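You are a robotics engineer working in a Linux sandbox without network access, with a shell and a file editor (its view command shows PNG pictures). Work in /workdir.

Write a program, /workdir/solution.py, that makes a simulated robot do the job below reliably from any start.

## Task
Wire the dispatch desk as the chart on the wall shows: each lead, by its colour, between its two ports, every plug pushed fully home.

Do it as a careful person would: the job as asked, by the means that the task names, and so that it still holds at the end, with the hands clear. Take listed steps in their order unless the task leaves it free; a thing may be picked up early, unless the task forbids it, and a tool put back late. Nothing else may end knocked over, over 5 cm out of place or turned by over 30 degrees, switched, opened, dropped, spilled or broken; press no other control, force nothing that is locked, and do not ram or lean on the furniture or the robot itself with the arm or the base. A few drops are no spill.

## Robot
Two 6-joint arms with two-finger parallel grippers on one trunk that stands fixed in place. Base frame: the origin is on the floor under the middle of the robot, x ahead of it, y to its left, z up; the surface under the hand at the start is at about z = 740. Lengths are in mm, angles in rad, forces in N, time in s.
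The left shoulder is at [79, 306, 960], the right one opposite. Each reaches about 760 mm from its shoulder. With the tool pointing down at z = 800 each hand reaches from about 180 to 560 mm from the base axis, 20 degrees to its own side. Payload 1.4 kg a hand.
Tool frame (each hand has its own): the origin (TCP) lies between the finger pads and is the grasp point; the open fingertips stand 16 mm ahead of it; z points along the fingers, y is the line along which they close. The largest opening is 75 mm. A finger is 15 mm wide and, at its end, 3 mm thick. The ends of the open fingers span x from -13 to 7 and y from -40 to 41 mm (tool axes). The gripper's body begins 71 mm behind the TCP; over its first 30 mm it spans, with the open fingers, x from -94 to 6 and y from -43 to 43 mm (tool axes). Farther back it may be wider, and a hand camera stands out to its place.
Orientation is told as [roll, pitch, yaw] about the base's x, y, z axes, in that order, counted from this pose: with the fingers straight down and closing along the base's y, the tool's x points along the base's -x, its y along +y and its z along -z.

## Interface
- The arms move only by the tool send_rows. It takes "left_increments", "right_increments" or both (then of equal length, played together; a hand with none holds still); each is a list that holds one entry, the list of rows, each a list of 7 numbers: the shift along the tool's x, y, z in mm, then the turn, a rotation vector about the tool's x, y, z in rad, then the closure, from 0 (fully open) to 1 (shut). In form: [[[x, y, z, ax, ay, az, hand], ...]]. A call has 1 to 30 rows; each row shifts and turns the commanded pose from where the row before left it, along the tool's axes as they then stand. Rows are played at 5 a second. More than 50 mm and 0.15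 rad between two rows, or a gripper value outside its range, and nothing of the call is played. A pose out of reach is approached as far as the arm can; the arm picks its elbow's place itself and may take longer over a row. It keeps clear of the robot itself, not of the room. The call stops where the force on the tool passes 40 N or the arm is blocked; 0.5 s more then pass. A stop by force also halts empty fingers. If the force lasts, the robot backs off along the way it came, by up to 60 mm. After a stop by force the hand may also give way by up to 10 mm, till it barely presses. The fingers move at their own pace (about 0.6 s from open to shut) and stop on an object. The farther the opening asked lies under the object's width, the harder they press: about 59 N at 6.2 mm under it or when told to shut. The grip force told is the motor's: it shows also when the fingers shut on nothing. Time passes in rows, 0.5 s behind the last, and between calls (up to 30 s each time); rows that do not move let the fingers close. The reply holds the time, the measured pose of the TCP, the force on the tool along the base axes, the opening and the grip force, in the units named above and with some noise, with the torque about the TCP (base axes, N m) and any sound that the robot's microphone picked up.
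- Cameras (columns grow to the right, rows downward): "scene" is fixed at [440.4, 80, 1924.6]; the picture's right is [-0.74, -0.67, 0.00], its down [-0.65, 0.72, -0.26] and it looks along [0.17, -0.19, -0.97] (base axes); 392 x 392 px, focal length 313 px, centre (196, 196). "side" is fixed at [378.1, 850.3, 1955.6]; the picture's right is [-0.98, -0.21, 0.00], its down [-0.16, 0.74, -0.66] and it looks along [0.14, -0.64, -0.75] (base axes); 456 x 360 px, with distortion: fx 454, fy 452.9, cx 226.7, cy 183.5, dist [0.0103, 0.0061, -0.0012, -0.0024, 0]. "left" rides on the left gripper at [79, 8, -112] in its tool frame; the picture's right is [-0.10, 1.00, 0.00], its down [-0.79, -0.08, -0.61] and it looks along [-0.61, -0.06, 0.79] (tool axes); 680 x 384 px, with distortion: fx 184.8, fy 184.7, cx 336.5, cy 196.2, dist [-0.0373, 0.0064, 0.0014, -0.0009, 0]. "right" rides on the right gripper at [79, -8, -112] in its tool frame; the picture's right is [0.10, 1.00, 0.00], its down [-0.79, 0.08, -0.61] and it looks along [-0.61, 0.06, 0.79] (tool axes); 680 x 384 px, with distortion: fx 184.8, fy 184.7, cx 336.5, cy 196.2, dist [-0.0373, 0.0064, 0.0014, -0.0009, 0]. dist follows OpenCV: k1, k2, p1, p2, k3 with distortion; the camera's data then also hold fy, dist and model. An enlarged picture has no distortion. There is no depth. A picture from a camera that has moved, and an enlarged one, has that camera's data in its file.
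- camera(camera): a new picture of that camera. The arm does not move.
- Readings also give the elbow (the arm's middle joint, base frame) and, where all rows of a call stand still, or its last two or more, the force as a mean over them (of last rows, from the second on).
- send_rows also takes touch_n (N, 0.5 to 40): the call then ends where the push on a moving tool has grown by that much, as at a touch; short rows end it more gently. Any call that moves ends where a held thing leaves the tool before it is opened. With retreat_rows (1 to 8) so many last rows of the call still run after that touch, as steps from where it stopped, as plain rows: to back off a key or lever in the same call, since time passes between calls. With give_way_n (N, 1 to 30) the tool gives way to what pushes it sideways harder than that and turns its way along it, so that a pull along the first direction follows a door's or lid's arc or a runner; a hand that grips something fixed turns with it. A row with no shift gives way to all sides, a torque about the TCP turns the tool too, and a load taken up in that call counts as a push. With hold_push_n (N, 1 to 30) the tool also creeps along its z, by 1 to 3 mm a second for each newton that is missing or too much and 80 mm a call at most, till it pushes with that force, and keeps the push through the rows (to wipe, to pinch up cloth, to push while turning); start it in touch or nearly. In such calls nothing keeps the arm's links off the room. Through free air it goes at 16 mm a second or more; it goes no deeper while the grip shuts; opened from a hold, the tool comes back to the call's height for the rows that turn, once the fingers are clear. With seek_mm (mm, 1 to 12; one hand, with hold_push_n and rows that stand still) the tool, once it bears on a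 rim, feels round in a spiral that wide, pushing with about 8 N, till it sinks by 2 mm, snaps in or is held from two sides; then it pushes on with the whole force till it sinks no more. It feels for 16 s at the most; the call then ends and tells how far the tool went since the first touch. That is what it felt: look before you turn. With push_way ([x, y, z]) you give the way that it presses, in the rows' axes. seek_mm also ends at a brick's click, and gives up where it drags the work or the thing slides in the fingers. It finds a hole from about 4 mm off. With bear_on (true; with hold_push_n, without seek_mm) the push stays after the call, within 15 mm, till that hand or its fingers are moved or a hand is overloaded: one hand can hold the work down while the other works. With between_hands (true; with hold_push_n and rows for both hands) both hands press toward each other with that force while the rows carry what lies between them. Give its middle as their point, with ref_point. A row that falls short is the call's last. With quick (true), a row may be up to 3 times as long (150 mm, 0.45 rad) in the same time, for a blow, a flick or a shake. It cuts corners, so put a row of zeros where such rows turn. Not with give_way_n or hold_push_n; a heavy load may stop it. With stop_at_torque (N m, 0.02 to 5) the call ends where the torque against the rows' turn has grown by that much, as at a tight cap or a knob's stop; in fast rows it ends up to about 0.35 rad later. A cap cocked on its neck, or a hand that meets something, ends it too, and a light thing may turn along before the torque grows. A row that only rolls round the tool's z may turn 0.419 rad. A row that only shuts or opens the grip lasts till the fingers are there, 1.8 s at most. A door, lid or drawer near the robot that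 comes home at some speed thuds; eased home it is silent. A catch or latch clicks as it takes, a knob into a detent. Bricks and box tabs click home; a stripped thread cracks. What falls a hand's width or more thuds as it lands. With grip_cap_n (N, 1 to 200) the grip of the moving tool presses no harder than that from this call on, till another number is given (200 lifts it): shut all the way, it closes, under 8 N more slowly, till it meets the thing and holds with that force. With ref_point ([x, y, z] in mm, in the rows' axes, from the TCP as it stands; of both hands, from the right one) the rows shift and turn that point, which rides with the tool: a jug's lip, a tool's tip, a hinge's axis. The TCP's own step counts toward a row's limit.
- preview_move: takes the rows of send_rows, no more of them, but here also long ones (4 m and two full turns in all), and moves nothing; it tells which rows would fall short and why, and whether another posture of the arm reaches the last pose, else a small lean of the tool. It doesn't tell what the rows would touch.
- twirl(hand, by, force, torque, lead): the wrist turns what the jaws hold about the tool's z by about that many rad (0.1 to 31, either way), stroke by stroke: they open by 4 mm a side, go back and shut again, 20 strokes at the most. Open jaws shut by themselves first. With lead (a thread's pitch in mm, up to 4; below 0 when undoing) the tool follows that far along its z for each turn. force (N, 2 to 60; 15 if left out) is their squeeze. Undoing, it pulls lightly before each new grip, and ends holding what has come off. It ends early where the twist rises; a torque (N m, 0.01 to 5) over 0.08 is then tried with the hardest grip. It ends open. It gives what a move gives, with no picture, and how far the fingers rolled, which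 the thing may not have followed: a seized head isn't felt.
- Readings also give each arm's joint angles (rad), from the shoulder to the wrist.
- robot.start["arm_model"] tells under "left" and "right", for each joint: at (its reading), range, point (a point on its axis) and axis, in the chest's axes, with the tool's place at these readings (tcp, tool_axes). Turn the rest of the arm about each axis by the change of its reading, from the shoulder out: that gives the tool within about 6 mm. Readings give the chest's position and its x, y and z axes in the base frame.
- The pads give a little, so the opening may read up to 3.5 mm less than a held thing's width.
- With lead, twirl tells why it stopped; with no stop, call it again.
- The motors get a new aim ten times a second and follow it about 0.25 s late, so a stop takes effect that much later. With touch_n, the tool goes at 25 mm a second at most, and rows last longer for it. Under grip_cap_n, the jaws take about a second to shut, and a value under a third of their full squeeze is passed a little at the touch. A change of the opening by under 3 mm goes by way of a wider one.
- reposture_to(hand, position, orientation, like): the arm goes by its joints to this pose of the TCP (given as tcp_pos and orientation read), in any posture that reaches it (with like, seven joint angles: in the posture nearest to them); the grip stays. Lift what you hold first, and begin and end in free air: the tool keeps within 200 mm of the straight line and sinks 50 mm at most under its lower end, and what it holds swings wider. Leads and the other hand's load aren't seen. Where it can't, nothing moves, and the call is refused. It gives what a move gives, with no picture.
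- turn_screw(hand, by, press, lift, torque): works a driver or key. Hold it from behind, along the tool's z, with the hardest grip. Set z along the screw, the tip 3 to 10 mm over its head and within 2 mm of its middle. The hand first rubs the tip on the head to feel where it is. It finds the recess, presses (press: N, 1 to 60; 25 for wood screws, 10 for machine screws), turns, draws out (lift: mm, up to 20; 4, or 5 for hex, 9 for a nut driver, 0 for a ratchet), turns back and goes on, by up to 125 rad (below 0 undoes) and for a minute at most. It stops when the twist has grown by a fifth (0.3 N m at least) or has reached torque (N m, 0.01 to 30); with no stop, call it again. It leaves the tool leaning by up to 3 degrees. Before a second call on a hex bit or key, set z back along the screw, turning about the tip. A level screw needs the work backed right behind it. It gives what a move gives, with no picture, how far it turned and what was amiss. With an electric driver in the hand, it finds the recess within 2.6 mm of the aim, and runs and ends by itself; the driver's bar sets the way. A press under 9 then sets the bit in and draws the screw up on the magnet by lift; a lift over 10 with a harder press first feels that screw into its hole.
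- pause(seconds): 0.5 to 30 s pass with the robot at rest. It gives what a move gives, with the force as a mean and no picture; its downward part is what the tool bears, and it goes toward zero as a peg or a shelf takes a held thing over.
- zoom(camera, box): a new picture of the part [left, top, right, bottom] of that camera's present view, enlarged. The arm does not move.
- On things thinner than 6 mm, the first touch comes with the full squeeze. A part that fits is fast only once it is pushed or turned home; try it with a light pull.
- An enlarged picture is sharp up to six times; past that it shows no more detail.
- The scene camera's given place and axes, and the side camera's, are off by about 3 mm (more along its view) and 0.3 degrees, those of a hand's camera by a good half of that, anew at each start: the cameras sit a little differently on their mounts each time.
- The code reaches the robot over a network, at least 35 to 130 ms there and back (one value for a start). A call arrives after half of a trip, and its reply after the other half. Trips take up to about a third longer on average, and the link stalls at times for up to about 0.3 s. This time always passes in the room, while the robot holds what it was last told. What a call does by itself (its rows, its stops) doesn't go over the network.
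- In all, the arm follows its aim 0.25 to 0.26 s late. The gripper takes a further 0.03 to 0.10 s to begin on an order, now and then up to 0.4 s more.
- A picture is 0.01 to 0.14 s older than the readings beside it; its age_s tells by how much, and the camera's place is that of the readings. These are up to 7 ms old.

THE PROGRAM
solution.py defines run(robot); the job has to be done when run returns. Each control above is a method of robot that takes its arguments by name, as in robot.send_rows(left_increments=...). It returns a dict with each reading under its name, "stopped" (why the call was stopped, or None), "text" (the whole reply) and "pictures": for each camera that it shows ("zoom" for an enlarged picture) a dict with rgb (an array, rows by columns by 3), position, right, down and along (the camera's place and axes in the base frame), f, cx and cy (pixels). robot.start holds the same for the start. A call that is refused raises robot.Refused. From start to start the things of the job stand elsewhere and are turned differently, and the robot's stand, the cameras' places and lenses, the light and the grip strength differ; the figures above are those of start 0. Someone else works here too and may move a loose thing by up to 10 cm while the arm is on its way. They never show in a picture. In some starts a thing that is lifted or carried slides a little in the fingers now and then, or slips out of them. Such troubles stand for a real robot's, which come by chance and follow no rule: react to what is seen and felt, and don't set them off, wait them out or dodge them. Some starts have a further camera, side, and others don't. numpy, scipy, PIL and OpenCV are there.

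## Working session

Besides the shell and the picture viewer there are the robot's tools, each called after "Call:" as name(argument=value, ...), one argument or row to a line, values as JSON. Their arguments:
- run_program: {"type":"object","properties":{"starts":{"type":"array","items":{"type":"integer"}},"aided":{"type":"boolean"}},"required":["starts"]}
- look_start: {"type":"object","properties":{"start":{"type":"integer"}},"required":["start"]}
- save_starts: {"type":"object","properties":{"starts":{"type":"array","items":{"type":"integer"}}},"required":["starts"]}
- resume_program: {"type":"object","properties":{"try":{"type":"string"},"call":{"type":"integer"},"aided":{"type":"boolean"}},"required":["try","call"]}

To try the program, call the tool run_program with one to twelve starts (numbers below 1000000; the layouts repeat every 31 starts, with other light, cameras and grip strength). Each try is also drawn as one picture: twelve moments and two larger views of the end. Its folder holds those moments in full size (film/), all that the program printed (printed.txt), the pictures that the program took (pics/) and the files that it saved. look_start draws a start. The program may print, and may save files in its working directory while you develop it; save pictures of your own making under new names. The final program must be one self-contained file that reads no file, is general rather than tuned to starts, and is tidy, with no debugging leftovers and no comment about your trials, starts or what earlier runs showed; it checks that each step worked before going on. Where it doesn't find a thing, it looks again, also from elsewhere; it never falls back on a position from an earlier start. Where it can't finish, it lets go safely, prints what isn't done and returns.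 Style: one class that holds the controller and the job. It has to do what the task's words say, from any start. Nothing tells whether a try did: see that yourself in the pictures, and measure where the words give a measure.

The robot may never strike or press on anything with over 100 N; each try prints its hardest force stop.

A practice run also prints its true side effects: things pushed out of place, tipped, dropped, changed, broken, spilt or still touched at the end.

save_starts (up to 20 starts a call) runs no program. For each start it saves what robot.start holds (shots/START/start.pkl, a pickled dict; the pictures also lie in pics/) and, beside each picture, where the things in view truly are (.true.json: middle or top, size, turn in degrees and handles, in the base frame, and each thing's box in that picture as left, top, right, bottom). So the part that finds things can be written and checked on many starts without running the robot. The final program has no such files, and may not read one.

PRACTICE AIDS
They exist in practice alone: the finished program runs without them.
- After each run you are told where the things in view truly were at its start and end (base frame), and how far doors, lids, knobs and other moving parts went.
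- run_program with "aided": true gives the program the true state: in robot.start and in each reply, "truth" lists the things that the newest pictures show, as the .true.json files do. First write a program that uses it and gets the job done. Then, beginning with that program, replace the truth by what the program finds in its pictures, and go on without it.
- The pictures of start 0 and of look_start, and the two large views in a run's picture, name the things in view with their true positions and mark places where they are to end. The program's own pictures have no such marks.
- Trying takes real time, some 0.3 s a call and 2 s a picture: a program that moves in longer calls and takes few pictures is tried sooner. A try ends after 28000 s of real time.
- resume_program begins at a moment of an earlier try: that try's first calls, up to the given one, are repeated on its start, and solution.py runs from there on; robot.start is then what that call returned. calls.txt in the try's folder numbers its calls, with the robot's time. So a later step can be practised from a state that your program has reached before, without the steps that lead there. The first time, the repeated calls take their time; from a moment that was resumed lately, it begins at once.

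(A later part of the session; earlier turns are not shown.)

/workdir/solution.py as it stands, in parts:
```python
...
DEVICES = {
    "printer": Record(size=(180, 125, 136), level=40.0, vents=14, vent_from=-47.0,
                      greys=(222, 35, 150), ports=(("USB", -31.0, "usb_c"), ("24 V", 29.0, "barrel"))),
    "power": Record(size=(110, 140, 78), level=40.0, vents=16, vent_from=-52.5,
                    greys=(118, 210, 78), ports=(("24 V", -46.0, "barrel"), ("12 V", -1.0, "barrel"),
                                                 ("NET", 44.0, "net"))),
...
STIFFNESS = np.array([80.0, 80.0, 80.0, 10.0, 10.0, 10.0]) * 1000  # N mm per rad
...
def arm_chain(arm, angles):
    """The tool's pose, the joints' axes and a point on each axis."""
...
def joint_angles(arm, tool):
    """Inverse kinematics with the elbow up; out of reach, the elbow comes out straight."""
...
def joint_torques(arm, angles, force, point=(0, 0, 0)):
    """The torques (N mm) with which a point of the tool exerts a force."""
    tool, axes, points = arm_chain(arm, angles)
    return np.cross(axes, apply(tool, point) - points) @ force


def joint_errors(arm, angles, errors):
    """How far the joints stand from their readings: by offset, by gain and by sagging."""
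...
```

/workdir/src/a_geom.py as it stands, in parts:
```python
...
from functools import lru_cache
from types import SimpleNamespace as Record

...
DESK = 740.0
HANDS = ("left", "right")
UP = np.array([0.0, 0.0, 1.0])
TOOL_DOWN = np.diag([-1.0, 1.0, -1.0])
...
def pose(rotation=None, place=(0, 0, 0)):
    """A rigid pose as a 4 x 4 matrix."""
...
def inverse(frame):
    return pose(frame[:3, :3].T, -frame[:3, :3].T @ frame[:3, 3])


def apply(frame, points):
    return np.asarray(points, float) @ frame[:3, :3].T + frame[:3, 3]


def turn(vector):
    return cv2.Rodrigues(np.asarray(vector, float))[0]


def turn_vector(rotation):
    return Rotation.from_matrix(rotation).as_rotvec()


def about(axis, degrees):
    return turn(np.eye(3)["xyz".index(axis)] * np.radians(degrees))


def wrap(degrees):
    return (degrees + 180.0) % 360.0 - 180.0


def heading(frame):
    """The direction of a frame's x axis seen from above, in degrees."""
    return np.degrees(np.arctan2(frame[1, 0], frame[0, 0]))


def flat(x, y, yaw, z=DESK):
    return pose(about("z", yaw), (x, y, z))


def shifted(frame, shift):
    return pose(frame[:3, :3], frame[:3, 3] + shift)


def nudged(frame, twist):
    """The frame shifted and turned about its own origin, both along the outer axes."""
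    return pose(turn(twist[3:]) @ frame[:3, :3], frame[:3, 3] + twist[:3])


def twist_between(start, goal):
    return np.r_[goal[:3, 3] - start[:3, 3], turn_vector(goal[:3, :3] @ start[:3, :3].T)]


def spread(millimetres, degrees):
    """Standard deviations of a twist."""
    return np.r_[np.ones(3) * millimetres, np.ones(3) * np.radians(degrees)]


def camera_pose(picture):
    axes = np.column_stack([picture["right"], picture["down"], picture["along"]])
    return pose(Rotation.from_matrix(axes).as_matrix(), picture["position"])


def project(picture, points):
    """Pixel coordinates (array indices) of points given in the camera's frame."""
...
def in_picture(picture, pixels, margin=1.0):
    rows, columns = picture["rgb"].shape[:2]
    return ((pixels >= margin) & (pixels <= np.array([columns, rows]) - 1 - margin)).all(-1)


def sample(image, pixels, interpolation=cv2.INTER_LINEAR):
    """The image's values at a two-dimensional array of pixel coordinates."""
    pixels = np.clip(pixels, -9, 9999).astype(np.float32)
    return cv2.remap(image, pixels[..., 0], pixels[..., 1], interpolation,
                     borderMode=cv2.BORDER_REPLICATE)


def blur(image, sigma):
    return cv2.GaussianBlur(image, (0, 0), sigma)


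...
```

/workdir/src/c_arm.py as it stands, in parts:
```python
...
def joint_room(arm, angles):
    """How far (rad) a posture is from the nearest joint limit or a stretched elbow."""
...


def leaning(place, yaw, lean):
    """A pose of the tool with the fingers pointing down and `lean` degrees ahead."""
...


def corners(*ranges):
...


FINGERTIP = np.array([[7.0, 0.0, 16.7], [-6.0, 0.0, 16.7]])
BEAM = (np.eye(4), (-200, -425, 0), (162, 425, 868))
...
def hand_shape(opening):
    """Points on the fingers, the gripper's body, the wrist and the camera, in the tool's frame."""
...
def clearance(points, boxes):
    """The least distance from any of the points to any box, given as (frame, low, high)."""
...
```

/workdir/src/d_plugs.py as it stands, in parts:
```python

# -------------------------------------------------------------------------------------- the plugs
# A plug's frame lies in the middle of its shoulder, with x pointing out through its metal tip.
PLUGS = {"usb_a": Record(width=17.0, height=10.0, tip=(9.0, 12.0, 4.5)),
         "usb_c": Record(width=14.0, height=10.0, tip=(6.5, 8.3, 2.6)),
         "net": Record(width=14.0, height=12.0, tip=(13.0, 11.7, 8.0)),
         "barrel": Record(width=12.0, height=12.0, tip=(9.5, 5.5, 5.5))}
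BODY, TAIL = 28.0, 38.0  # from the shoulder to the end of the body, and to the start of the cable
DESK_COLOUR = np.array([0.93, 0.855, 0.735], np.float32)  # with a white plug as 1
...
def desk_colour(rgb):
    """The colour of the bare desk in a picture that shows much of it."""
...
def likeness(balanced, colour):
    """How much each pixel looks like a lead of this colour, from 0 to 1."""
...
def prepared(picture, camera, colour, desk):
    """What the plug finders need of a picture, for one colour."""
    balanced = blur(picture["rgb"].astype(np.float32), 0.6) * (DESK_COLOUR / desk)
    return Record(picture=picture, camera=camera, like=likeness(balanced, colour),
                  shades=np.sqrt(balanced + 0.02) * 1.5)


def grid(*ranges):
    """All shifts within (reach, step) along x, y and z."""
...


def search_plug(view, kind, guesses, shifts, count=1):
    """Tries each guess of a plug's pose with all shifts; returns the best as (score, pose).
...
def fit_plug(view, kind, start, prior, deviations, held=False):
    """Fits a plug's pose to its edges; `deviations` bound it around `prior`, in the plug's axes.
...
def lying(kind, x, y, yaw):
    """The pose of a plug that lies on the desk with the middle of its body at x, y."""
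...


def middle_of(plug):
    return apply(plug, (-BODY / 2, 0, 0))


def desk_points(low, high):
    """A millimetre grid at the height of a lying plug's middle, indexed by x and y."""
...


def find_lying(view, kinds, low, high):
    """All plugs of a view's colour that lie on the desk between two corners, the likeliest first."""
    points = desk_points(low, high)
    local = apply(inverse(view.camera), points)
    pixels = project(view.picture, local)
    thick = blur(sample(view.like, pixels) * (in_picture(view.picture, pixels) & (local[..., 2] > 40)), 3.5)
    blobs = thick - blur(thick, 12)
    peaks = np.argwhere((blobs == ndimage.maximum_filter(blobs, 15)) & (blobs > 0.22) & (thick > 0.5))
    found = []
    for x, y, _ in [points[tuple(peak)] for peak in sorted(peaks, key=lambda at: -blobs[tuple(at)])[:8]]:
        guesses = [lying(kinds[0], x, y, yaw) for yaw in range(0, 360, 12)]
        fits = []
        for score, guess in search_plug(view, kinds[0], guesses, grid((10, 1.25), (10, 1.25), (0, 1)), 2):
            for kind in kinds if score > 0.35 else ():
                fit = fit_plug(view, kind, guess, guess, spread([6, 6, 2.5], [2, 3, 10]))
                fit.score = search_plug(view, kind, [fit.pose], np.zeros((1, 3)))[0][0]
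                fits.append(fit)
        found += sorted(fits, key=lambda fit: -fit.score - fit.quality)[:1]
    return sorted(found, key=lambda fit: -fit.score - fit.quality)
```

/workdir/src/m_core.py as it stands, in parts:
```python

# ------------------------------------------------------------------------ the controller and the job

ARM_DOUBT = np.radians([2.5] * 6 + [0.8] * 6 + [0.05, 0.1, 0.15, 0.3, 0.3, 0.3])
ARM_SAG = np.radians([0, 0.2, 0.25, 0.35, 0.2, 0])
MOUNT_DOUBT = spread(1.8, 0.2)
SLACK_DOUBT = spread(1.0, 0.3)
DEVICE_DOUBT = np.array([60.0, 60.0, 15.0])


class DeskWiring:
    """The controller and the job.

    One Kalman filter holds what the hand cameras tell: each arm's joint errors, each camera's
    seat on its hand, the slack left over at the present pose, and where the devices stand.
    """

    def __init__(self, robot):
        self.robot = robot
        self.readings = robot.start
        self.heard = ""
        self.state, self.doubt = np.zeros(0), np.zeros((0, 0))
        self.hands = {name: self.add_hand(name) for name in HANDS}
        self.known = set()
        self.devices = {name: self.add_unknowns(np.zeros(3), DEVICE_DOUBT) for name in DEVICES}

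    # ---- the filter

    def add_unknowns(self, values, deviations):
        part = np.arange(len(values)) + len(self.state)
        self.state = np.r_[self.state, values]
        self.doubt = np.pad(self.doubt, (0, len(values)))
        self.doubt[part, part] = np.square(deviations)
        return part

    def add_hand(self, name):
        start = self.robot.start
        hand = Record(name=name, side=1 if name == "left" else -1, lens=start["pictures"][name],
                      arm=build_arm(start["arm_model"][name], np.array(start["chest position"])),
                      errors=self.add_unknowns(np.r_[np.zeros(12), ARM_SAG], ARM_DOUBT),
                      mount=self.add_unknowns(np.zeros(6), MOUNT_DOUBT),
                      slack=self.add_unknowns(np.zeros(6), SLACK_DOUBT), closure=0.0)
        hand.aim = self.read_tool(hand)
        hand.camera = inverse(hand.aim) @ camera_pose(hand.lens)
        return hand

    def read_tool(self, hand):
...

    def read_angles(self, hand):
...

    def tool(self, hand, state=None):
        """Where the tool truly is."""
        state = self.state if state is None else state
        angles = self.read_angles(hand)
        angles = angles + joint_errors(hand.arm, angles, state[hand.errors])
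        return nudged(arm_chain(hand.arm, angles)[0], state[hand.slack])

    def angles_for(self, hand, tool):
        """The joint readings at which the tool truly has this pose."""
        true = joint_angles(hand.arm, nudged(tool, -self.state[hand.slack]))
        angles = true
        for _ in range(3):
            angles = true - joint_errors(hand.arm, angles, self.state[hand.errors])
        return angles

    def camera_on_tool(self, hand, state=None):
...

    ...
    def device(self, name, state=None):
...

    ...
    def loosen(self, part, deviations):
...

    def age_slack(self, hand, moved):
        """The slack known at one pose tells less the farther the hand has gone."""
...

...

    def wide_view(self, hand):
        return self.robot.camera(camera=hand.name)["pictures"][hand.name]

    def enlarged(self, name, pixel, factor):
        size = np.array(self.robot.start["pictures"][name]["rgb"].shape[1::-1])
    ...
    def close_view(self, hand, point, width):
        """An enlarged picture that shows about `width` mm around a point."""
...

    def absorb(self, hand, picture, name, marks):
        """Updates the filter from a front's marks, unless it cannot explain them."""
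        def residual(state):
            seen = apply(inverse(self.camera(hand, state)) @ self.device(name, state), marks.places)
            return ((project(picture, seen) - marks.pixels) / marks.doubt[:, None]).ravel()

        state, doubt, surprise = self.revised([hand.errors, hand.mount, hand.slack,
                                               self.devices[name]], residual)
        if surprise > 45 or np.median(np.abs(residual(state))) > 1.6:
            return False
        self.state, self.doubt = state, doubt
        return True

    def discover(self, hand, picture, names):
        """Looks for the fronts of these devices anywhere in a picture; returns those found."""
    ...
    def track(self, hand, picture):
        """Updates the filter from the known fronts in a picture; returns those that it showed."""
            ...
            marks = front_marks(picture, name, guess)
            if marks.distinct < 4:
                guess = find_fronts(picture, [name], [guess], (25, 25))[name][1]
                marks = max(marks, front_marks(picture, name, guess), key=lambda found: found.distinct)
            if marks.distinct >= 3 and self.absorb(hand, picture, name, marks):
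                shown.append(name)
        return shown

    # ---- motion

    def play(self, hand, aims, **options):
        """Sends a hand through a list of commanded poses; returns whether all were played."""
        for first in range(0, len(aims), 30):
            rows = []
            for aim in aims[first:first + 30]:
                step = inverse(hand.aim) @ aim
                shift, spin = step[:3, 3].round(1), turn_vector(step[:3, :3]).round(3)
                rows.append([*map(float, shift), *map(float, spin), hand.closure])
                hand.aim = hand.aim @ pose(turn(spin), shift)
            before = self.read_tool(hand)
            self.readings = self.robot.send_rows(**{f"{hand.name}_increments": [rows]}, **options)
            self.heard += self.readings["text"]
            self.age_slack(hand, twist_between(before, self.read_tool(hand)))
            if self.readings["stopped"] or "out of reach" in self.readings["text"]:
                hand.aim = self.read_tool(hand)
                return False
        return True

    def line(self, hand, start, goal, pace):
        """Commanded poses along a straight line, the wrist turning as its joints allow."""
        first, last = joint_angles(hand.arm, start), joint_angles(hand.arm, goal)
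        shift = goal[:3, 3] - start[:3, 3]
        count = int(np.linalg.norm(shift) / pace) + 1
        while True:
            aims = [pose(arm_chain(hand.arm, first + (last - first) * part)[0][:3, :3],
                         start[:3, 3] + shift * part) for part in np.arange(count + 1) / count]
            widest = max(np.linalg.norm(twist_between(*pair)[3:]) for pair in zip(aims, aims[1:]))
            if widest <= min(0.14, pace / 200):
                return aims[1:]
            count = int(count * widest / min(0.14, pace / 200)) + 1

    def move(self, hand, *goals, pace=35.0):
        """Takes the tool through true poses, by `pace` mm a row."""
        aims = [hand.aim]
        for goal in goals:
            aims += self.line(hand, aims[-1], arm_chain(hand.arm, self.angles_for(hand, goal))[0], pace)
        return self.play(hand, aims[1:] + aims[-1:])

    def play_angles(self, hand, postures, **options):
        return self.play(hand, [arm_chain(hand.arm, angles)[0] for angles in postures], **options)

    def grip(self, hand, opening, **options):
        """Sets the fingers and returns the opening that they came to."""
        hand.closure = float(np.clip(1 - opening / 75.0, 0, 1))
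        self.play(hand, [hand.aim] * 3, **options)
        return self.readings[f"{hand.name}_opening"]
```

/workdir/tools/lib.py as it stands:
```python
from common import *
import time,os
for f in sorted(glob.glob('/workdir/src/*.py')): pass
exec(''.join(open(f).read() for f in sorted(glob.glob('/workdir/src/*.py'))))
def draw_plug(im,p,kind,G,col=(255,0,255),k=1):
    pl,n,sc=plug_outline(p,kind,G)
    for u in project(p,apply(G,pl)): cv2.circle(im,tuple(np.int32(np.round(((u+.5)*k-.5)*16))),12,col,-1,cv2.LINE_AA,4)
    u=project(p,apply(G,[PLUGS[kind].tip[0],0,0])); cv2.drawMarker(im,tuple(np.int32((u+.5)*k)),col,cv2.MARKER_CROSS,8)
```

View /workdir/view/h.png

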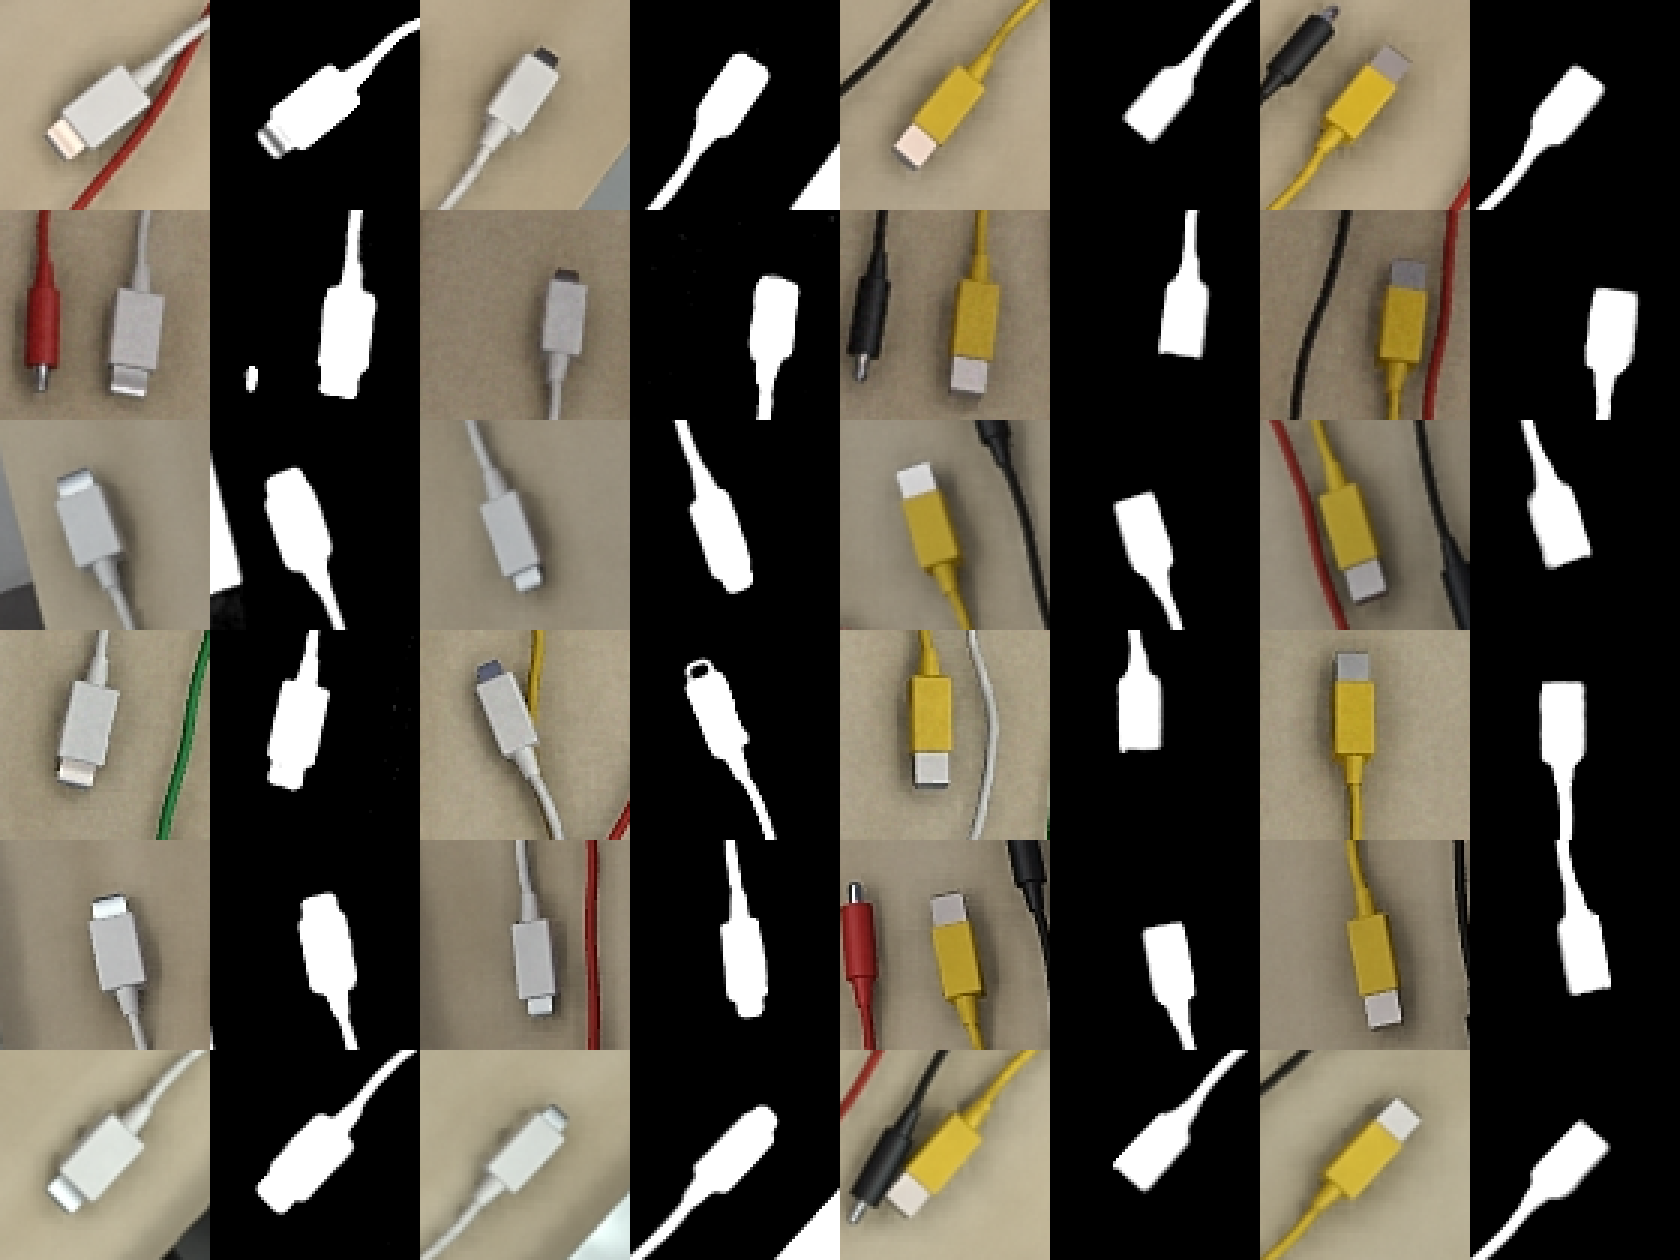

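```bash
cd /workdir && python - <<'EOF'
s=open('src/d_plugs.py').read()
a=s.index('def find_lying(')
s=s[:a]+'''def fit_lying(view, kind, guesses, shifts):
    """The best fit of a lying plug near some guesses; its merit is 1 where all of it shows."""
    rays = np.array([[(-TAIL - run * np.cos(bend), run * np.sin(bend), -1) for run in (3, 7, 11, 15)]
                     for bend in np.linspace(-0.5, 0.5, 9)])
    best = Record(kind=kind, pose=guesses[0], merit=0.0)
    for score, guess in search_plug(view, kind, guesses, shifts, 3):
        if score > 0.3:
            fit = fit_plug(view, kind, guess, guess, spread([6, 6, 3], [2, 3, 10]))
            cable = sample(view.like, project(view.picture, apply(inverse(view.camera) @ fit.pose, rays)))
            fit.merit = (0.45 * search_plug(view, kind, [fit.pose], np.zeros((1, 3)))[0][0]
                         + 0.35 * fit.quality + 0.2 * cable.mean(1).max())
            best = max(best, fit, key=lambda each: each.merit)
    return best


def find_lying(view, kind, points, allowed):
    """The plugs of a view's colour that lie on the allowed part of a grid of desk points."""
    local = apply(inverse(view.camera), points)
    pixels = project(view.picture, local)
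    thick = blur(sample(view.like, pixels) * (in_picture(view.picture, pixels) & (local[..., 2] > 40)), 3.5)
    blobs = blur(thick, 2) - blur(thick, 12)
    peaks = np.argwhere((blobs == ndimage.maximum_filter(blobs, 17)) & (blobs > 0.2) & (thick > 0.55)
                        & allowed)
    fits = [fit_lying(view, kind, [lying(kind, *points[tuple(peak)][:2], yaw) for yaw in range(0, 360, 12)],
                      grid((10, 1.25), (10, 1.25), (0, 1)))
            for peak in sorted(peaks, key=lambda at: -blobs[tuple(at)])[:6]]
    return [fit for fit in fits if fit.merit > 0.6]


def same_plug(one, other):
    along, across = np.abs(apply(inverse(one), middle_of(other))[:2] + (BODY / 2, 0))
    return along < 24 and across < 9
'''
open('src/d_plugs.py','w').write(s)

s=open('src/m_core.py').read()
a=s.index('# ------'); b=s.index('    # ---- the filter')
s=s[:a]+'''# ------------------------------------------------------------------------ the controller and the job

CHART = {"green": (("printer", "USB"), ("computer", "USB 1")),
         "red": (("printer", "24 V"), ("power", "24 V")),
         "black": (("power", "12 V"), ("computer", "12 V")),
         "yellow": (("power", "NET"), ("computer", "NET")),
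         "white": (("computer", "USB 2"), ("scale", "USB"))}
LEAN = 40.0  # degrees by which the fingers lean ahead, to stay clear of a front while plugging

ARM_DOUBT = np.radians([2.5] * 6 + [0.8] * 6 + [0.05, 0.1, 0.15, 0.3, 0.3, 0.3])
ARM_SAG = np.radians([0, 0.2, 0.25, 0.35, 0.2, 0])
MOUNT_DOUBT = spread(1.8, 0.2)
SLACK_DOUBT = spread(1.0, 0.3)
DEVICE_DOUBT = np.array([60.0, 60.0, 15.0])


class Setback(Exception):
    """A step did not work out; the job goes on from a new look at the desk."""


class DeskWiring:
    """The controller and the job.

    One Kalman filter holds what the hand cameras tell: each arm's joint errors, each camera's
    seat on its hand, the slack left over at the present pose, and where the devices stand.
    """

    def __init__(self, robot):
        self.robot = robot
        self.readings = robot.start
        self.heard = ""
        self.state, self.doubt = np.zeros(0), np.zeros((0, 0))
        self.hands = [self.add_hand(name) for name in HANDS]
        self.devices = {name: self.add_unknowns(np.zeros(3), DEVICE_DOUBT) for name in DEVICES}
        self.known = set()
        self.ports = [Record(colour=colour, device=device, label=label, across=across, kind=kind,
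                             filled=False, plug_seen=None, setbacks=0)
                      for colour, ends in CHART.items() for device, wanted in ends
                      for label, across, kind in DEVICES[device].ports if label == wanted]
        self.desk = None
        self.desk_colours = {}
        self.scene_shift = np.zeros(3)
        self.failed_grasps = []

'''+s[b:]
s=s.replace("SLACK_DOUBT), closure=0.0)","SLACK_DOUBT),\n                      opening=40.0, effort=np.zeros(6), plug=None, parked=False)")
s=s.replace("joint_errors(hand.arm, angles, state[hand.errors])","joint_errors(hand.arm, angles, state[hand.errors], hand.effort)")
s=s.replace("joint_errors(hand.arm, angles, self.state[hand.errors])","joint_errors(hand.arm, angles, self.state[hand.errors], hand.effort)")
s=s.replace('''    def wide_view(self, hand):
        return self.robot.camera(camera=hand.name)["pictures"][hand.name]

''','')
s=s.replace('''    def absorb(self''','''    def view(self, name, picture, camera, colour):
        """A picture prepared for finding one colour, with the desk as the measure of its light."""
        desk = desk_colour(picture["rgb"])
        if desk is not None:
            self.desk_colours[name] = desk
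        return prepared(picture, camera, colour, self.desk_colours.get(name, DESK_COLOUR * 200))

    def absorb(self''')
a=s.index('    # ---- motion')
s=s[:a]+'''    # ---- motion

    def play(self, hand, postures):
        """Sends a hand through commanded postures; returns whether all were played."""
        hand.parked = False
        for first in range(0, len(postures), 30):
            rows = []
            for angles in postures[first:first + 30]:
                step = inverse(hand.aim) @ arm_chain(hand.arm, angles)[0]
                shift, spin = step[:3, 3].round(1), turn_vector(step[:3, :3]).round(3)
                rows.append([*map(float, shift), *map(float, spin), float(1 - hand.opening / 75)])
                hand.aim = hand.aim @ pose(turn(spin), shift)
            before = self.read_tool(hand)
            self.readings = self.robot.send_rows(**{f"{hand.name}_increments": [rows]})
            self.heard += self.readings["text"]
            self.age_slack(hand, twist_between(before, self.read_tool(hand)))
            if self.readings["stopped"]:
                hand.aim, hand.effort = self.read_tool(hand), np.zeros(6)
                return False
        return True

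    def ramp_to(self, hand, start, goal, pace):
        """Postures from one to another, the tool going `pace` mm a row at most."""
        twist = twist_between(arm_chain(hand.arm, start)[0], arm_chain(hand.arm, goal)[0])
        count = int(max(np.linalg.norm(twist[:3]) / pace,
                        np.linalg.norm(twist[3:]) / min(0.13, pace / 150))) + 1
        return list(np.linspace(start, goal, count + 1)[1:])

    def command(self, hand, angles, pace=8.0):
        return self.play(hand, self.ramp_to(hand, joint_angles(hand.arm, hand.aim), angles, pace) + [angles])

    def tension(self, hand):
        return joint_angles(hand.arm, hand.aim) - self.read_angles(hand)

    def steer(self, hand, goal, pace=8.0):
        """A short step to a true pose, keeping the tension that carries the joints' friction."""
        if not self.command(hand, self.angles_for(hand, goal) + self.tension(hand), pace):
            raise Setback(f"the {hand.name} arm was stopped")

    def grip(self, hand, opening):
        """Sets the fingers and returns the opening that they came to."""
        hand.opening = opening
        self.play(hand, [joint_angles(hand.arm, hand.aim)] * 4)
        return self.readings[f"{hand.name}_opening"]

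    def port_pose(self, port):
        """The pose of a plug that is home in this port."""
        return self.device(port.device) @ pose(None, (0, -port.across, DEVICES[port.device].level))

    def obstacles(self):
        boxes = [BEAM]
        for name in self.known:
            depth, width, height = DEVICES[name].size
            boxes.append((self.device(name), (0, -width / 2, 0), (depth, width / 2, height)))
        return boxes + [(self.port_pose(port), (-TAIL - 5, -8, -5), (0, 8, 6))
                        for port in self.ports if port.filled]

    def room(self, hand, tool):
        """How far (rad) the arm is from its limits with the tool at this pose."""
        rough = joint_room(hand.arm, joint_angles(hand.arm, tool))
        return rough if abs(rough) > 0.14 else joint_room(hand.arm, self.angles_for(hand, tool))

    def path(self, hand, stops):
        """Postures along straight lines between true poses, the wrist turning as its joints allow."""
        low, high = hand.arm.limits.T + [[0.02], [-0.02]]
        low[2] = 0.3
        ends = [np.clip(self.angles_for(hand, stop), low, high) for stop in stops]
        postures = []
        for first, last in zip(ends, ends[1:]):
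            start, goal = (arm_chain(hand.arm, angles)[0][:3, 3] for angles in (first, last))
            count = int(max(np.linalg.norm(goal - start) / 24, np.abs(last - first).max() / 0.1)) + 1
            for part in np.arange(1, count + 1) / count:
                rotation = arm_chain(hand.arm, first + (last - first) * part)[0][:3, :3]
                postures.append(np.clip(joint_angles(hand.arm, pose(rotation, start + (goal - start) * part)),
                                        low, high))
        return postures

    def free_space(self, hand, postures):
        """The hand's least distance from any obstacle over some postures."""
        shape = hand_shape(round(max(hand.opening, 16)))
        tools = [arm_chain(hand.arm, angles + joint_errors(hand.arm, angles, self.state[hand.errors],
                                                           hand.effort))[0] for angles in postures]
        if hand.plug:
            shape = np.vstack([shape, apply(self.held(hand), corners((13, -TAIL), (-8, 8), -6))])
        return clearance(np.vstack([apply(tool, shape) for tool in tools]), self.obstacles())

    def travel(self, hand, *goals):
        """Takes the tool through true poses, going as high as it must to reach the first."""
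        start = self.tool(hand)
        needed = min(15.0, self.free_space(hand, [self.read_angles(hand),
                                                  self.angles_for(hand, goals[0])]) - 3)
        routes = []
        for height in DESK + np.array([85, 120, 165, 220, 280]):
            over = [shifted(end, UP * max(0, height - end[2, 3])) for end in (start, goals[0])]
            route = self.path(hand, [start, *over, goals[0]])
            routes.append((self.free_space(hand, route), route))
            if routes[-1][0] >= needed:
                break
        postures = [joint_angles(hand.arm, hand.aim)]
        for angles in max(routes, key=lambda each: round(each[0]))[1] + self.path(hand, goals):
            if np.abs(angles - postures[-1]).max() > 0.004:
                postures += self.ramp_to(hand, postures[-1], angles, 30.0 if hand.plug else 45.0)
        played = self.play(hand, postures[1:] + postures[-1:])
        miss = twist_between(hand.aim, self.read_tool(hand))
        if not played or np.linalg.norm(miss[:3]) > 25:
            hand.aim = self.read_tool(hand)
            raise Setback(f"the {hand.name} arm did not get where it was sent")
        hand.aim = nudged(hand.aim, 0.25 * miss)

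    def park(self, hand):
        if not hand.parked:
            self.travel(hand, leaning((235, 470 * hand.side, 1000), 40 * hand.side, 0))
            hand.parked = True
'''
open('src/m_core.py','w').write(s)
EOF
cat > src/n_job.py <<'EOF'

    # ---- finding the devices and the plugs

    def look_at_front(self, hand, name, yaw):
        """Measures a front from a slant, which also teaches the filter about the arm."""
        front = self.device(name) @ pose(None, (0, 0, DEVICES[name].level))
        for slant in (yaw, yaw / 2, 0):
            tool = leaning(front[:3, 3] + about("z", slant) @ (-115, 0, 80), slant, 35)
            if (self.room(hand, tool) > 0.05
                    and clearance(apply(tool, hand_shape(40)), self.obstacles()) > 15):
                self.travel(hand, tool)
                return name in self.track(hand, self.close_view(hand, front[:3, 3], 320))
        return False

    def search_fronts(self, hand, y, names):
        self.travel(hand, leaning((350, y, DESK + 165), 0, 38))
        picture = self.close_view(hand, apply(self.tool(hand), (-45, 0, 190)), 600)
        shown = self.track(hand, picture)
        return shown + self.discover(hand, picture, [name for name in names if name not in shown])

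    def find_devices(self):
        """Each hand scans the row of devices and takes a closer look at those on its side."""
        for hand in self.hands:
            self.park(hand)
        for attempt, across in enumerate((170, 20, 320, 450)):
            for hand in self.hands:
                missing = [name for name in DEVICES if name not in self.known]
                if missing or attempt == 0:
                    shown = self.search_fronts(hand, across * hand.side, missing)
                    shown.sort(key=lambda name: -hand.side * self.device(name)[1, 3])
                    for name, yaw in zip(shown, (45, -45)):
                        self.look_at_front(hand, name, yaw * hand.side)
                    self.park(hand)

    def survey(self):
        """Maps the desk before the devices from above; returns plugs by colour and kind."""
        for hand in self.hands:
            self.park(hand)
        fronts = np.array([self.device(name)[:2, 3] for name in self.known])
        low = np.round(fronts.min(0) - (300, 230))
        points = desk_points(low, np.round(fronts.max(0) + (40, 150)))
        scene = self.robot.start["pictures"]["scene"]
        camera = shifted(camera_pose(scene), self.scene_shift)
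        pixels = project(scene, apply(inverse(camera), points))
        top, tiles = np.zeros(points.shape, np.float32), []
        for columns in np.array_split(np.arange(points.shape[1]), 3):
            wide = slice(max(columns[0] - 35, 0), columns[-1] + 35)
            first, last = pixels[:, wide].min((0, 1)), pixels[:, wide].max((0, 1))
            picture = self.enlarged("scene", (first + last) / 2, len(scene["rgb"]) / (last - first).max())
            tiles.append((picture, shifted(camera_pose(picture), self.scene_shift), columns, wide))
            view = self.view("scene", *tiles[-1][:2], "black")
            top[:, columns] = sample(view.balanced,
                                     project(picture, apply(inverse(view.camera), points[:, columns])))
        red, _, blue = np.moveaxis(top, -1, 0)
        bare = (np.abs((red - blue) / (red + 0.01) - 0.22) < 0.1) & (red > 0.45)
        edge = np.argmax(bare.mean(1) > 0.5)
        free = np.ones(bare.shape, bool)
        for name in self.known:
            depth, width, _ = DEVICES[name].size
            local = apply(inverse(self.device(name)), points)
            free &= (local[..., 0] < -4) | (np.abs(local[..., 1]) > width / 2 + 8)
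        free[:edge] = False
        self.desk = Record(low=low, edge=low[0] + edge, front=fronts[:, 0].min(),
                           leads={colour: (likeness(top, colour) * free).astype(np.float32) for colour in CHART},
                           room=ndimage.distance_transform_edt(ndimage.median_filter(bare, 3) & free))
        plugs = {(port.colour, port.kind): [] for port in self.open_ports()}
        for picture, camera, columns, wide in tiles:
            allowed = free & np.isin(np.arange(free.shape[1]), columns)
            for colour, kind in plugs:
                plugs[colour, kind] += find_lying(self.view("scene", picture, camera, colour), kind,
                                                  points[:, wide], allowed[:, wide])
        return plugs

    def search_by_hand(self):
        """Looks over the desk with the hand cameras, for plugs that are hidden from above."""
        plugs = {(port.colour, port.kind): [] for port in self.open_ports()}
        points = desk_points(self.desk.low, self.desk.low + self.desk.room.shape)
        allowed = points[..., 0] > self.desk.edge
        for hand in self.hands:
            hand.opening = 75.0
            for y in np.linspace(*points[0, [0, -1], 1], 9)[1::2]:
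                if y * hand.side >= 0:
                    self.travel(hand, leaning((self.desk.front - 90, y, DESK + 190), 0, 8))
                    picture = self.close_view(hand, (self.desk.front - 100, y, DESK), 520)
                    self.track(hand, picture)
                    for colour, kind in plugs:
                        view = self.view(hand.name, picture, self.camera(hand), colour)
                        plugs[colour, kind] += find_lying(view, kind, points, allowed)
            self.park(hand)
        return plugs

    def on_map(self, image, points):
        return sample(image.astype(np.float32), (np.atleast_2d(points)[None, :, :2] - self.desk.low)[..., ::-1])[0]

    # ---- planning

    def open_ports(self):
        return [port for port in self.ports
                if not port.filled and port.device in self.known and port.setbacks < 8]

    def partner(self, port):
        return next(other for other in self.ports if other.colour == port.colour and other is not port)

    def assign(self, plugs):
        """Pairs the open ports with the plugs that are to go into them."""
        def misfit(port, plug):
            place = middle_of(plug.pose)
            cost = 300 * (1 - plug.merit) + 0.0002 * (place[1] - self.port_pose(port)[1, 3]) ** 2 / 4
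            if port.plug_seen is not None:
                cost += 0.5 * min(np.linalg.norm(place - port.plug_seen), 120)
            return cost + 25 * sum(same_plug(plug.pose, old.plug) for old in self.failed_grasps if old.phantom)

        pairs = []
        for colour in CHART:
            options = [[(port, plug) for plug in plugs[colour, port.kind]]
                       for port in self.open_ports() if port.colour == colour]
            choices = [[pair] for pairs_of_port in options for pair in pairs_of_port]
            if len(options) == 2:
                choices += [[one, other] for one in options[0] for other in options[1]
                            if not same_plug(one[1].pose, other[1].pose)]
            pairs += min(choices, key=lambda choice: sum(misfit(*pair) - 250 for pair in choice), default=[])
        return pairs

    def can_plug(self, hand, port, tool_on_plug):
        """Whether a hand that holds a plug like this reaches the port and stays clear of the device."""
        home = self.port_pose(port) @ tool_on_plug
        before = self.port_pose(port) @ pose(None, (-45, 0, 15)) @ tool_on_plug
        return (self.room(hand, home) > 0.12 and self.room(hand, before) > 0.05
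                and clearance(apply(home, hand_shape(16)), self.obstacles()) > 0.5)

    def can_grasp(self, hand, tool):
        """The joint room of a grasp, and how near the hand comes to things on its way down."""
        room = min(self.room(hand, tool), self.room(hand, shifted(tool, UP * HOVER)))
        if room < 0.04:
            return room, -1.0
        shape = apply(tool, hand_shape(28))
        return room, clearance(np.vstack([shape + UP * rise for rise in range(0, 80, 10)]), self.obstacles())

    def clutter(self, colour, plug, at):
        """How much of other leads lies where the fingers would grip, from 0 to 1."""
        half = PLUGS[plug.kind].width / 2
        spots = corners(np.arange(-8, 9) - at, np.arange(-half - 9, half + 9.1), 0)
        others = sum(lead for name, lead in self.desk.leads.items() if name != colour)
        own = self.on_map(self.desk.leads[colour], apply(plug.pose, spots)) * (np.abs(spots[:, 1]) > half + 3)
        return min(1.0, 4 * np.mean(self.on_map(others, apply(plug.pose, spots)) + own))

    def best_grasp(self, port, plug):
        """The best way to take a plug: fit for plugging if that can be had, else for laying it aside."""
        level = lying(plug.kind, *middle_of(plug.pose)[:2], heading(plug.pose))
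        clutter = {at: self.clutter(port.colour, plug, at) for at in (GRIP_AT, 23, 14, 7)}
        options = []
        for hand, lean, yaw, at in product(self.hands, (LEAN, 20, 0, -20), (0, 180), clutter):
            on_plug = grasp_on(plug.kind, yaw, lean, at)
            room, space = self.can_grasp(hand, level @ on_plug)
            if room < 0.04 or space < -6:
                continue
            direct = lean == LEAN and yaw == 0 and at >= GRIP_AT and self.can_plug(hand, port, on_plug)
            way = (hand.name, lean, yaw, at)
            cost = (abs(at - GRIP_AT) * 4 + 330 * clutter[at] if direct else
                    100 + abs(at - 14) + abs(lean - 10) / 2 + yaw / 3 + 150 * clutter[at])
            cost += 200 * max(0, 0.15 - room) + 9 * max(0, 14 - space)
            cost += sum(15 * sum(np.equal(way, old.way, dtype=object)) for old in self.failed_grasps
                        if same_plug(level, old.plug))
            options.append(Record(hand=hand, way=way, plug=level, cost=cost, phantom=False))
        return min(options, key=lambda grasp: grasp.cost, default=None)

    def next_step(self, plugs):
        """Chooses the next port and grasp: a lead that is begun first, then those near the devices."""
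        pairs, steps = self.assign(plugs), []
        for port, plug in pairs:
            grasp = self.best_grasp(port, plug)
            if grasp:
                ends = np.array([middle_of(other.pose) for each, other in pairs if each.colour == port.colour])
                pieces = ndimage.label(self.desk.leads[port.colour] > 0.4, np.ones((3, 3)))[0]
                covered = np.ptp(self.on_map(pieces, ends)) > 0
                begun = self.partner(port).filled or port.plug_seen is not None
                steps.append((0.5 * grasp.cost + self.desk.front - ends[:, 0].mean() + 70 * covered
                              - 250 * begun + 60 * port.setbacks, port, grasp))
        return min(steps, key=lambda step: step[0], default=(0, None, None))[1:]

    def resting_place(self, hand, port):
        """Where to lay the held plug so that a hand can take it for plugging."""
        on_plug, here = inverse(self.held(hand)), self.tool(hand) @ self.held(hand)
        wanted = grasp_on(port.kind, 0, LEAN, GRIP_AT)
        before = apply(self.port_pose(port), (-130, 0, 0))[:2]
        spots = corners(np.arange(self.desk.edge + 60, self.desk.front - 85, 12),
                        np.arange(60, self.desk.room.shape[1] - 60, 12) + self.desk.low[1], 0)[:, :2]
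        others = sum(lead for name, lead in self.desk.leads.items() if name != port.colour) > 0.5
        others |= ndimage.binary_opening(self.desk.room == 0, np.ones((25, 25)))
        room = self.on_map(ndimage.distance_transform_edt(~others), spots)
        costs = (0.4 * np.linalg.norm(spots - here[:2, 3], axis=1) + 0.5 * np.linalg.norm(spots - before, axis=1)
                 + 6 * np.maximum(0, 36 - room))
        if self.partner(port).filled:
            anchor = apply(self.port_pose(self.partner(port)), (-TAIL - 30, 0, 0))[:2]
            slack = max(np.linalg.norm(place - anchor) for place in (middle_of(here)[:2], before))
            costs += 8 * np.maximum(0, np.linalg.norm(spots - anchor, axis=1) - max(slack - 30, 150))
        options = []
        for index, yaw in product(np.argsort(costs)[:240:3], range(-120, 121, 20)):
            spot = lying(port.kind, *spots[index], yaw)
            if self.can_grasp(hand, spot @ on_plug)[1] < 12:
                continue
            ease = max([self.room(taker, spot @ wanted) for taker in self.hands
                        if self.room(taker, self.port_pose(port) @ wanted) > 0.12], default=0)
            ease -= max(0, 15 - clearance(apply(spot @ wanted, hand_shape(28)), self.obstacles())) / 30
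            options.append((costs[index] + 0.3 * abs(wrap(yaw - heading(here))) + 0.2 * abs(yaw)
                            + 400 * max(0, 0.4 - ease), spot))
        return min(options, key=lambda option: option[0], default=(0, None))[1]

    # ---- taking a plug and laying it down

    def held(self, hand):
        """The held plug's pose in the tool's frame."""
        return self.camera_on_tool(hand) @ hand.plug.in_camera

    def check_hold(self, hand):
        if abs(self.readings[f"{hand.name}_opening"] - hand.plug.width) > 2.0:
            hand.plug = None
            raise Setback("the plug slipped out of the fingers")

    def look_at_lying(self, hand, colour, kinds, guess):
        picture = self.close_view(hand, middle_of(guess), 150)
        view = self.view(hand.name, picture, self.camera(hand), colour)
        return max((fit_lying(view, kind, [lying(kind, *middle_of(guess)[:2], heading(guess) + yaw)
                                           for yaw in range(-24, 25, 6)], grid((26, 1.3), (26, 1.3), (0, 1)))
                    for kind in kinds), key=lambda fit: fit.merit)

    def take(self, port, grasp):
        """Grips a plug and lifts it; returns the port that this plug turns out to be for."""
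        hand, (_, lean, yaw, at) = grasp.hand, grasp.way
        ports = {each.kind: each for each in (self.partner(port), port) if not each.filled}
        hand.opening = 50.0
        self.travel(hand, shifted(grasp.plug @ grasp_on(port.kind, yaw, lean, at), UP * HOVER))
        plug = self.look_at_lying(hand, port.colour, ports, grasp.plug)
        if plug.merit < 0.6:
            grasp.phantom = True
            raise Setback(f"the {port.colour} plug is not where it was seen")
        middle = middle_of(plug.pose)
        offset = middle - middle_of(grasp.plug)
        if np.linalg.norm(offset) < 20:
            self.scene_shift[:2] += 0.4 * offset[:2]
        level = flat(*middle[:2], heading(plug.pose), middle[2]) @ pose(None, (BODY / 2, 0, 0))
        tool = level @ grasp_on(plug.kind, yaw, lean, at)
        if self.room(hand, tool) < 0.01:
            raise Setback(f"the {port.colour} plug lies out of the wrist's reach")
        hand.opening = PLUGS[plug.kind].width + 12
        self.steer(hand, shifted(tool, UP * 22))
        self.steer(hand, shifted(tool, UP * 14))
        for rise in (3, -1.5, -3.5, -5.5):
            self.steer(hand, shifted(tool, UP * rise))
            if self.tool(hand)[2, 3] > tool[2, 3] + rise + (1.3 if rise < 0 else 3.0):
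                break
        for _ in range(2):
            width = self.grip(hand, 0.0)
            kind = min(ports, key=lambda each: abs(PLUGS[each].width - PAD_GIVE - width))
            if width < PLUGS[kind].width + 0.4:
                break
            self.grip(hand, width + 8)
            self.steer(hand, shifted(self.tool(hand), UP * 7))
        if abs(PLUGS[kind].width - PAD_GIVE - width) > 1.6:
            raise Setback(f"the fingers did not close on the {port.colour} plug")
        gripped = self.tool(hand) @ inverse(grasp_on(kind, yaw, lean, at))
        gripped[2, 3] = middle[2]
        hand.plug = Record(colour=port.colour, kind=kind, width=width,
                           in_camera=inverse(self.camera(hand)) @ gripped)
        self.command(hand, self.angles_for(hand, shifted(tool, UP * HOVER)), 12.0)
        self.check_hold(hand)
        return ports[kind]

    def measure_hold(self, hand, picture=None):
        """Fits the plug between the fingers; keeps the fit if it is good, and returns its quality."""
        plug, prior = hand.plug, self.camera(hand) @ hand.plug.in_camera
        picture = picture or self.close_view(hand, middle_of(prior), 75)
        view = self.view(hand.name, picture, self.camera(hand), plug.colour)
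        pivot = pose(None, (-GRIP_AT, 0, 0))
        guesses = search_plug(view, plug.kind, [prior @ pivot @ pose(about("y", pitch)) @ inverse(pivot)
                                                for pitch in range(-16, 13, 4)],
                              grid((6, 3), (4, 0.8), (5, 0.8)) @ prior[:3, :3].T, 4)
        fit = max((fit_plug(view, plug.kind, start, prior, spread([4, 3, 3], [1, 5, 1]), True)
                   for start in [prior] + [guess for _, guess in guesses]), key=lambda each: each.quality)
        if fit.quality > 0.65:
            plug.in_camera = inverse(self.camera(hand)) @ fit.pose
        return fit.quality

    def let_go(self, hand):
        """Opens the fingers a little and draws them back."""
        hand.plug, hand.effort = None, np.zeros(6)
        self.grip(hand, min(self.readings[f"{hand.name}_opening"] + 12, 40.0))
        tool = self.tool(hand)
        self.command(hand, self.angles_for(hand, shifted(tool, UP * 25 - tool[:3, 2] * 20)), 10.0)

    def lay_down(self, hand, port):
        spot = self.resting_place(hand, port)
        if spot is None:
            here = self.tool(hand) @ self.held(hand)
            spot = lying(port.kind, *middle_of(here)[:2], heading(here))
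        tool = spot @ inverse(self.held(hand))
        self.travel(hand, shifted(tool, UP * 14))
        self.check_hold(hand)
        self.steer(hand, shifted(tool, UP * 6))
        self.steer(hand, shifted(tool, -UP))
        self.let_go(hand)
        port.plug_seen = middle_of(spot)

    # ---- plugging

    def tip(self, hand, port):
        """Where the held plug's tip is: how deep in the port, and how far left of it and above it."""
        return apply(inverse(self.port_pose(port)) @ self.tool(hand) @ self.held(hand),
                     (PLUGS[port.kind].tip[0], 0, 0))

    def tool_at(self, hand, port, tip):
        """The tool's pose that holds the plug square to its port, with the tip at this place."""
        return (self.port_pose(port) @ pose(None, np.subtract(tip, (PLUGS[port.kind].tip[0], 0, 0)))
                @ inverse(self.held(hand)))

    def look_at_port(self, hand, port, width):
        """Measures the port's front; returns the picture."""
        picture = self.close_view(hand, apply(self.port_pose(port), (0, 0.2 * port.across, -3)), width)
        if port.device not in self.track(hand, picture):
            self.loosen(self.devices[port.device], (12, 12, 6))
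            if port.device not in self.track(hand, picture):
                raise Setback(f"the {port.device} is not where it was")
        return picture

    def bring(self, hand, port):
        """Carries the plug to a little before its port."""
        toward = 0.0
        if self.partner(port).filled:
            toward = np.clip(apply(inverse(self.port_pose(port)),
                                   self.port_pose(self.partner(port))[:3, 3])[1] / 12, -30, 30)
        self.travel(hand, self.tool_at(hand, port, (-55, toward, 35)))
        self.check_hold(hand)
        self.loosen(self.devices[port.device], (1, 1, 0.5))
        self.look_at_port(hand, port, 240)
        self.steer(hand, self.tool_at(hand, port, (-28, 0, 8)), 12.0)

    def aim(self, hand, port, offset):
        """Moves the tip up to the mouth of the port, always forward so that friction stays one way."""
        self.steer(hand, self.tool_at(hand, port, (-16, *offset)))
        self.steer(hand, self.tool_at(hand, port, (-9, *offset)))
        self.check_hold(hand)
        self.look_at_port(hand, port, 140)
        for depth in (-6, -4, -3, -2.5, -2.2, -2, -2):
            self.steer(hand, self.tool_at(hand, port, (depth, *offset)))
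            if depth > -4 and np.abs(self.tip(hand, port)[1:] - offset).max() < 0.45:
                break

    def press(self, hand, port, tip, force, tension):
        """Pushes along the port's axis; the soft joints are wound up so that the plug stays square."""
        goal = self.tool_at(hand, port, tip)
        hand.effort = joint_torques(hand.arm, joint_angles(hand.arm, goal),
                                    force * self.port_pose(port)[:3, 0], self.held(hand)[:3, 3])
        return self.command(hand, self.angles_for(hand, goal) + tension + hand.effort / STIFFNESS, 12.0)

    def push_home(self, hand, port, offset):
        """Feeds the plug in with growing force; returns whether it snapped home."""
        tension, length = self.tension(hand), PLUGS[port.kind].tip[0]
        force, self.heard = 0.0, ""
        for _ in range(30):
            depth = self.tip(hand, port)[0]
            if "snap" in self.heard or depth > length + 4 or force > 14:
                break
            if not self.press(hand, port, (depth + 1.5, *offset), force, tension):
                break
            if self.tip(hand, port)[0] < depth + 0.6:
                force += 1.5
        self.press(hand, port, self.tip(hand, port), 0.0, np.zeros(6))
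        return "snap" in self.heard

    def plug_in(self, hand, port):
        self.bring(hand, port)
        for offset in ((0, 0), (0, 0), (0, 1.3), (0, -1.3), (1.3, 0), (-1.3, 0)):
            self.aim(hand, port, offset)
            home = self.push_home(hand, port, offset)
            self.loosen(self.devices[port.device], (2, 1.5, 1))
            if home:
                port.filled = True
                self.let_go(hand)
                return
            self.back_out(hand, port)
            self.measure_hold(hand)
        raise Setback(f"the {port.colour} plug did not go into the {port.device}")

    def back_out(self, hand, port):
        force = 0.0
        for _ in range(16):
            tip = self.tip(hand, port)
            if tip[0] < -4:
                break
            self.press(hand, port, tip - (4, 0, 0), force, np.zeros(6))
            force = force - 1.5 if self.tip(hand, port)[0] > tip[0] - 1 else force / 2
            if force < -8:
                break
        hand.effort = np.zeros(6)
        self.command(hand, self.angles_for(hand, self.tool_at(hand, port, (-24, 0, 3))))
        self.check_hold(hand)

    # ---- the job

    def handle(self, port, grasp):
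        """Takes one plug, and plugs it in or lays it where it can be taken for that."""
        hand = grasp.hand
        try:
            port = self.take(port, grasp)
            if grasp.way[1:3] == (LEAN, 0) and self.can_plug(hand, port, inverse(self.held(hand))):
                self.measure_hold(hand)
                self.plug_in(hand, port)
            else:
                self.lay_down(hand, port)
        except Setback as setback:
            print(f"Setback: {setback}.")
            port.setbacks += 1
            self.failed_grasps.append(grasp)
            if hand.plug:
                self.lay_down(hand, port)
            else:
                self.let_go(hand)

    def run(self):
        self.find_devices()
        for _ in range(45):
            if not self.open_ports():
                break
            port, grasp = self.next_step(self.survey())
            if not port:
                port, grasp = self.next_step(self.search_by_hand())
            if not port:
                break
            self.handle(port, grasp)
        for hand in self.hands:
            self.park(hand)
        for port in self.ports:
            if not port.filled:
                print(f"Not done: the {port.colour} lead is not in the {port.device}'s {port.label} port.")
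EOF
python - <<'EOF'
s=open('/workdir/src/d_plugs.py').read()
s=s.replace("like=likeness(balanced, colour),","balanced=balanced, like=likeness(balanced, colour),")
s+='''

def grasp_on(kind, yaw, lean, at):
    """The tool's pose on a lying plug: fingertips on the desk, gripping `at` mm behind the shoulder."""
    tool = leaning((0, 0, 0), yaw, lean)
    tips = apply(tool, FINGERTIP)
    touch = np.average(tips, axis=0, weights=np.exp(-tips[:, 2] / 5))
    return shifted(tool, (-at - touch[0], 0, -PLUGS[kind].height / 2 - tips[:, 2].min()))
'''
open('/workdir/src/d_plugs.py','w').write(s)
s=open('/workdir/src/m_core.py').read()
s=s.replace('''while plugging
''','''while plugging
GRIP_AT = 18.0  # mm behind its shoulder at which a plug is gripped for that
HOVER = 45.0  # mm above a grasp from where the hand takes a last look
PAD_GIVE = 1.2
''')
open('/workdir/src/m_core.py','w').write(s)
s=open('/workdir/src/a_geom.py').read()
s=s.replace("from types","from itertools import product\nfrom types")
open('/workdir/src/a_geom.py','w').write(s)
EOF
cat > dev/trace.py <<'EOF'


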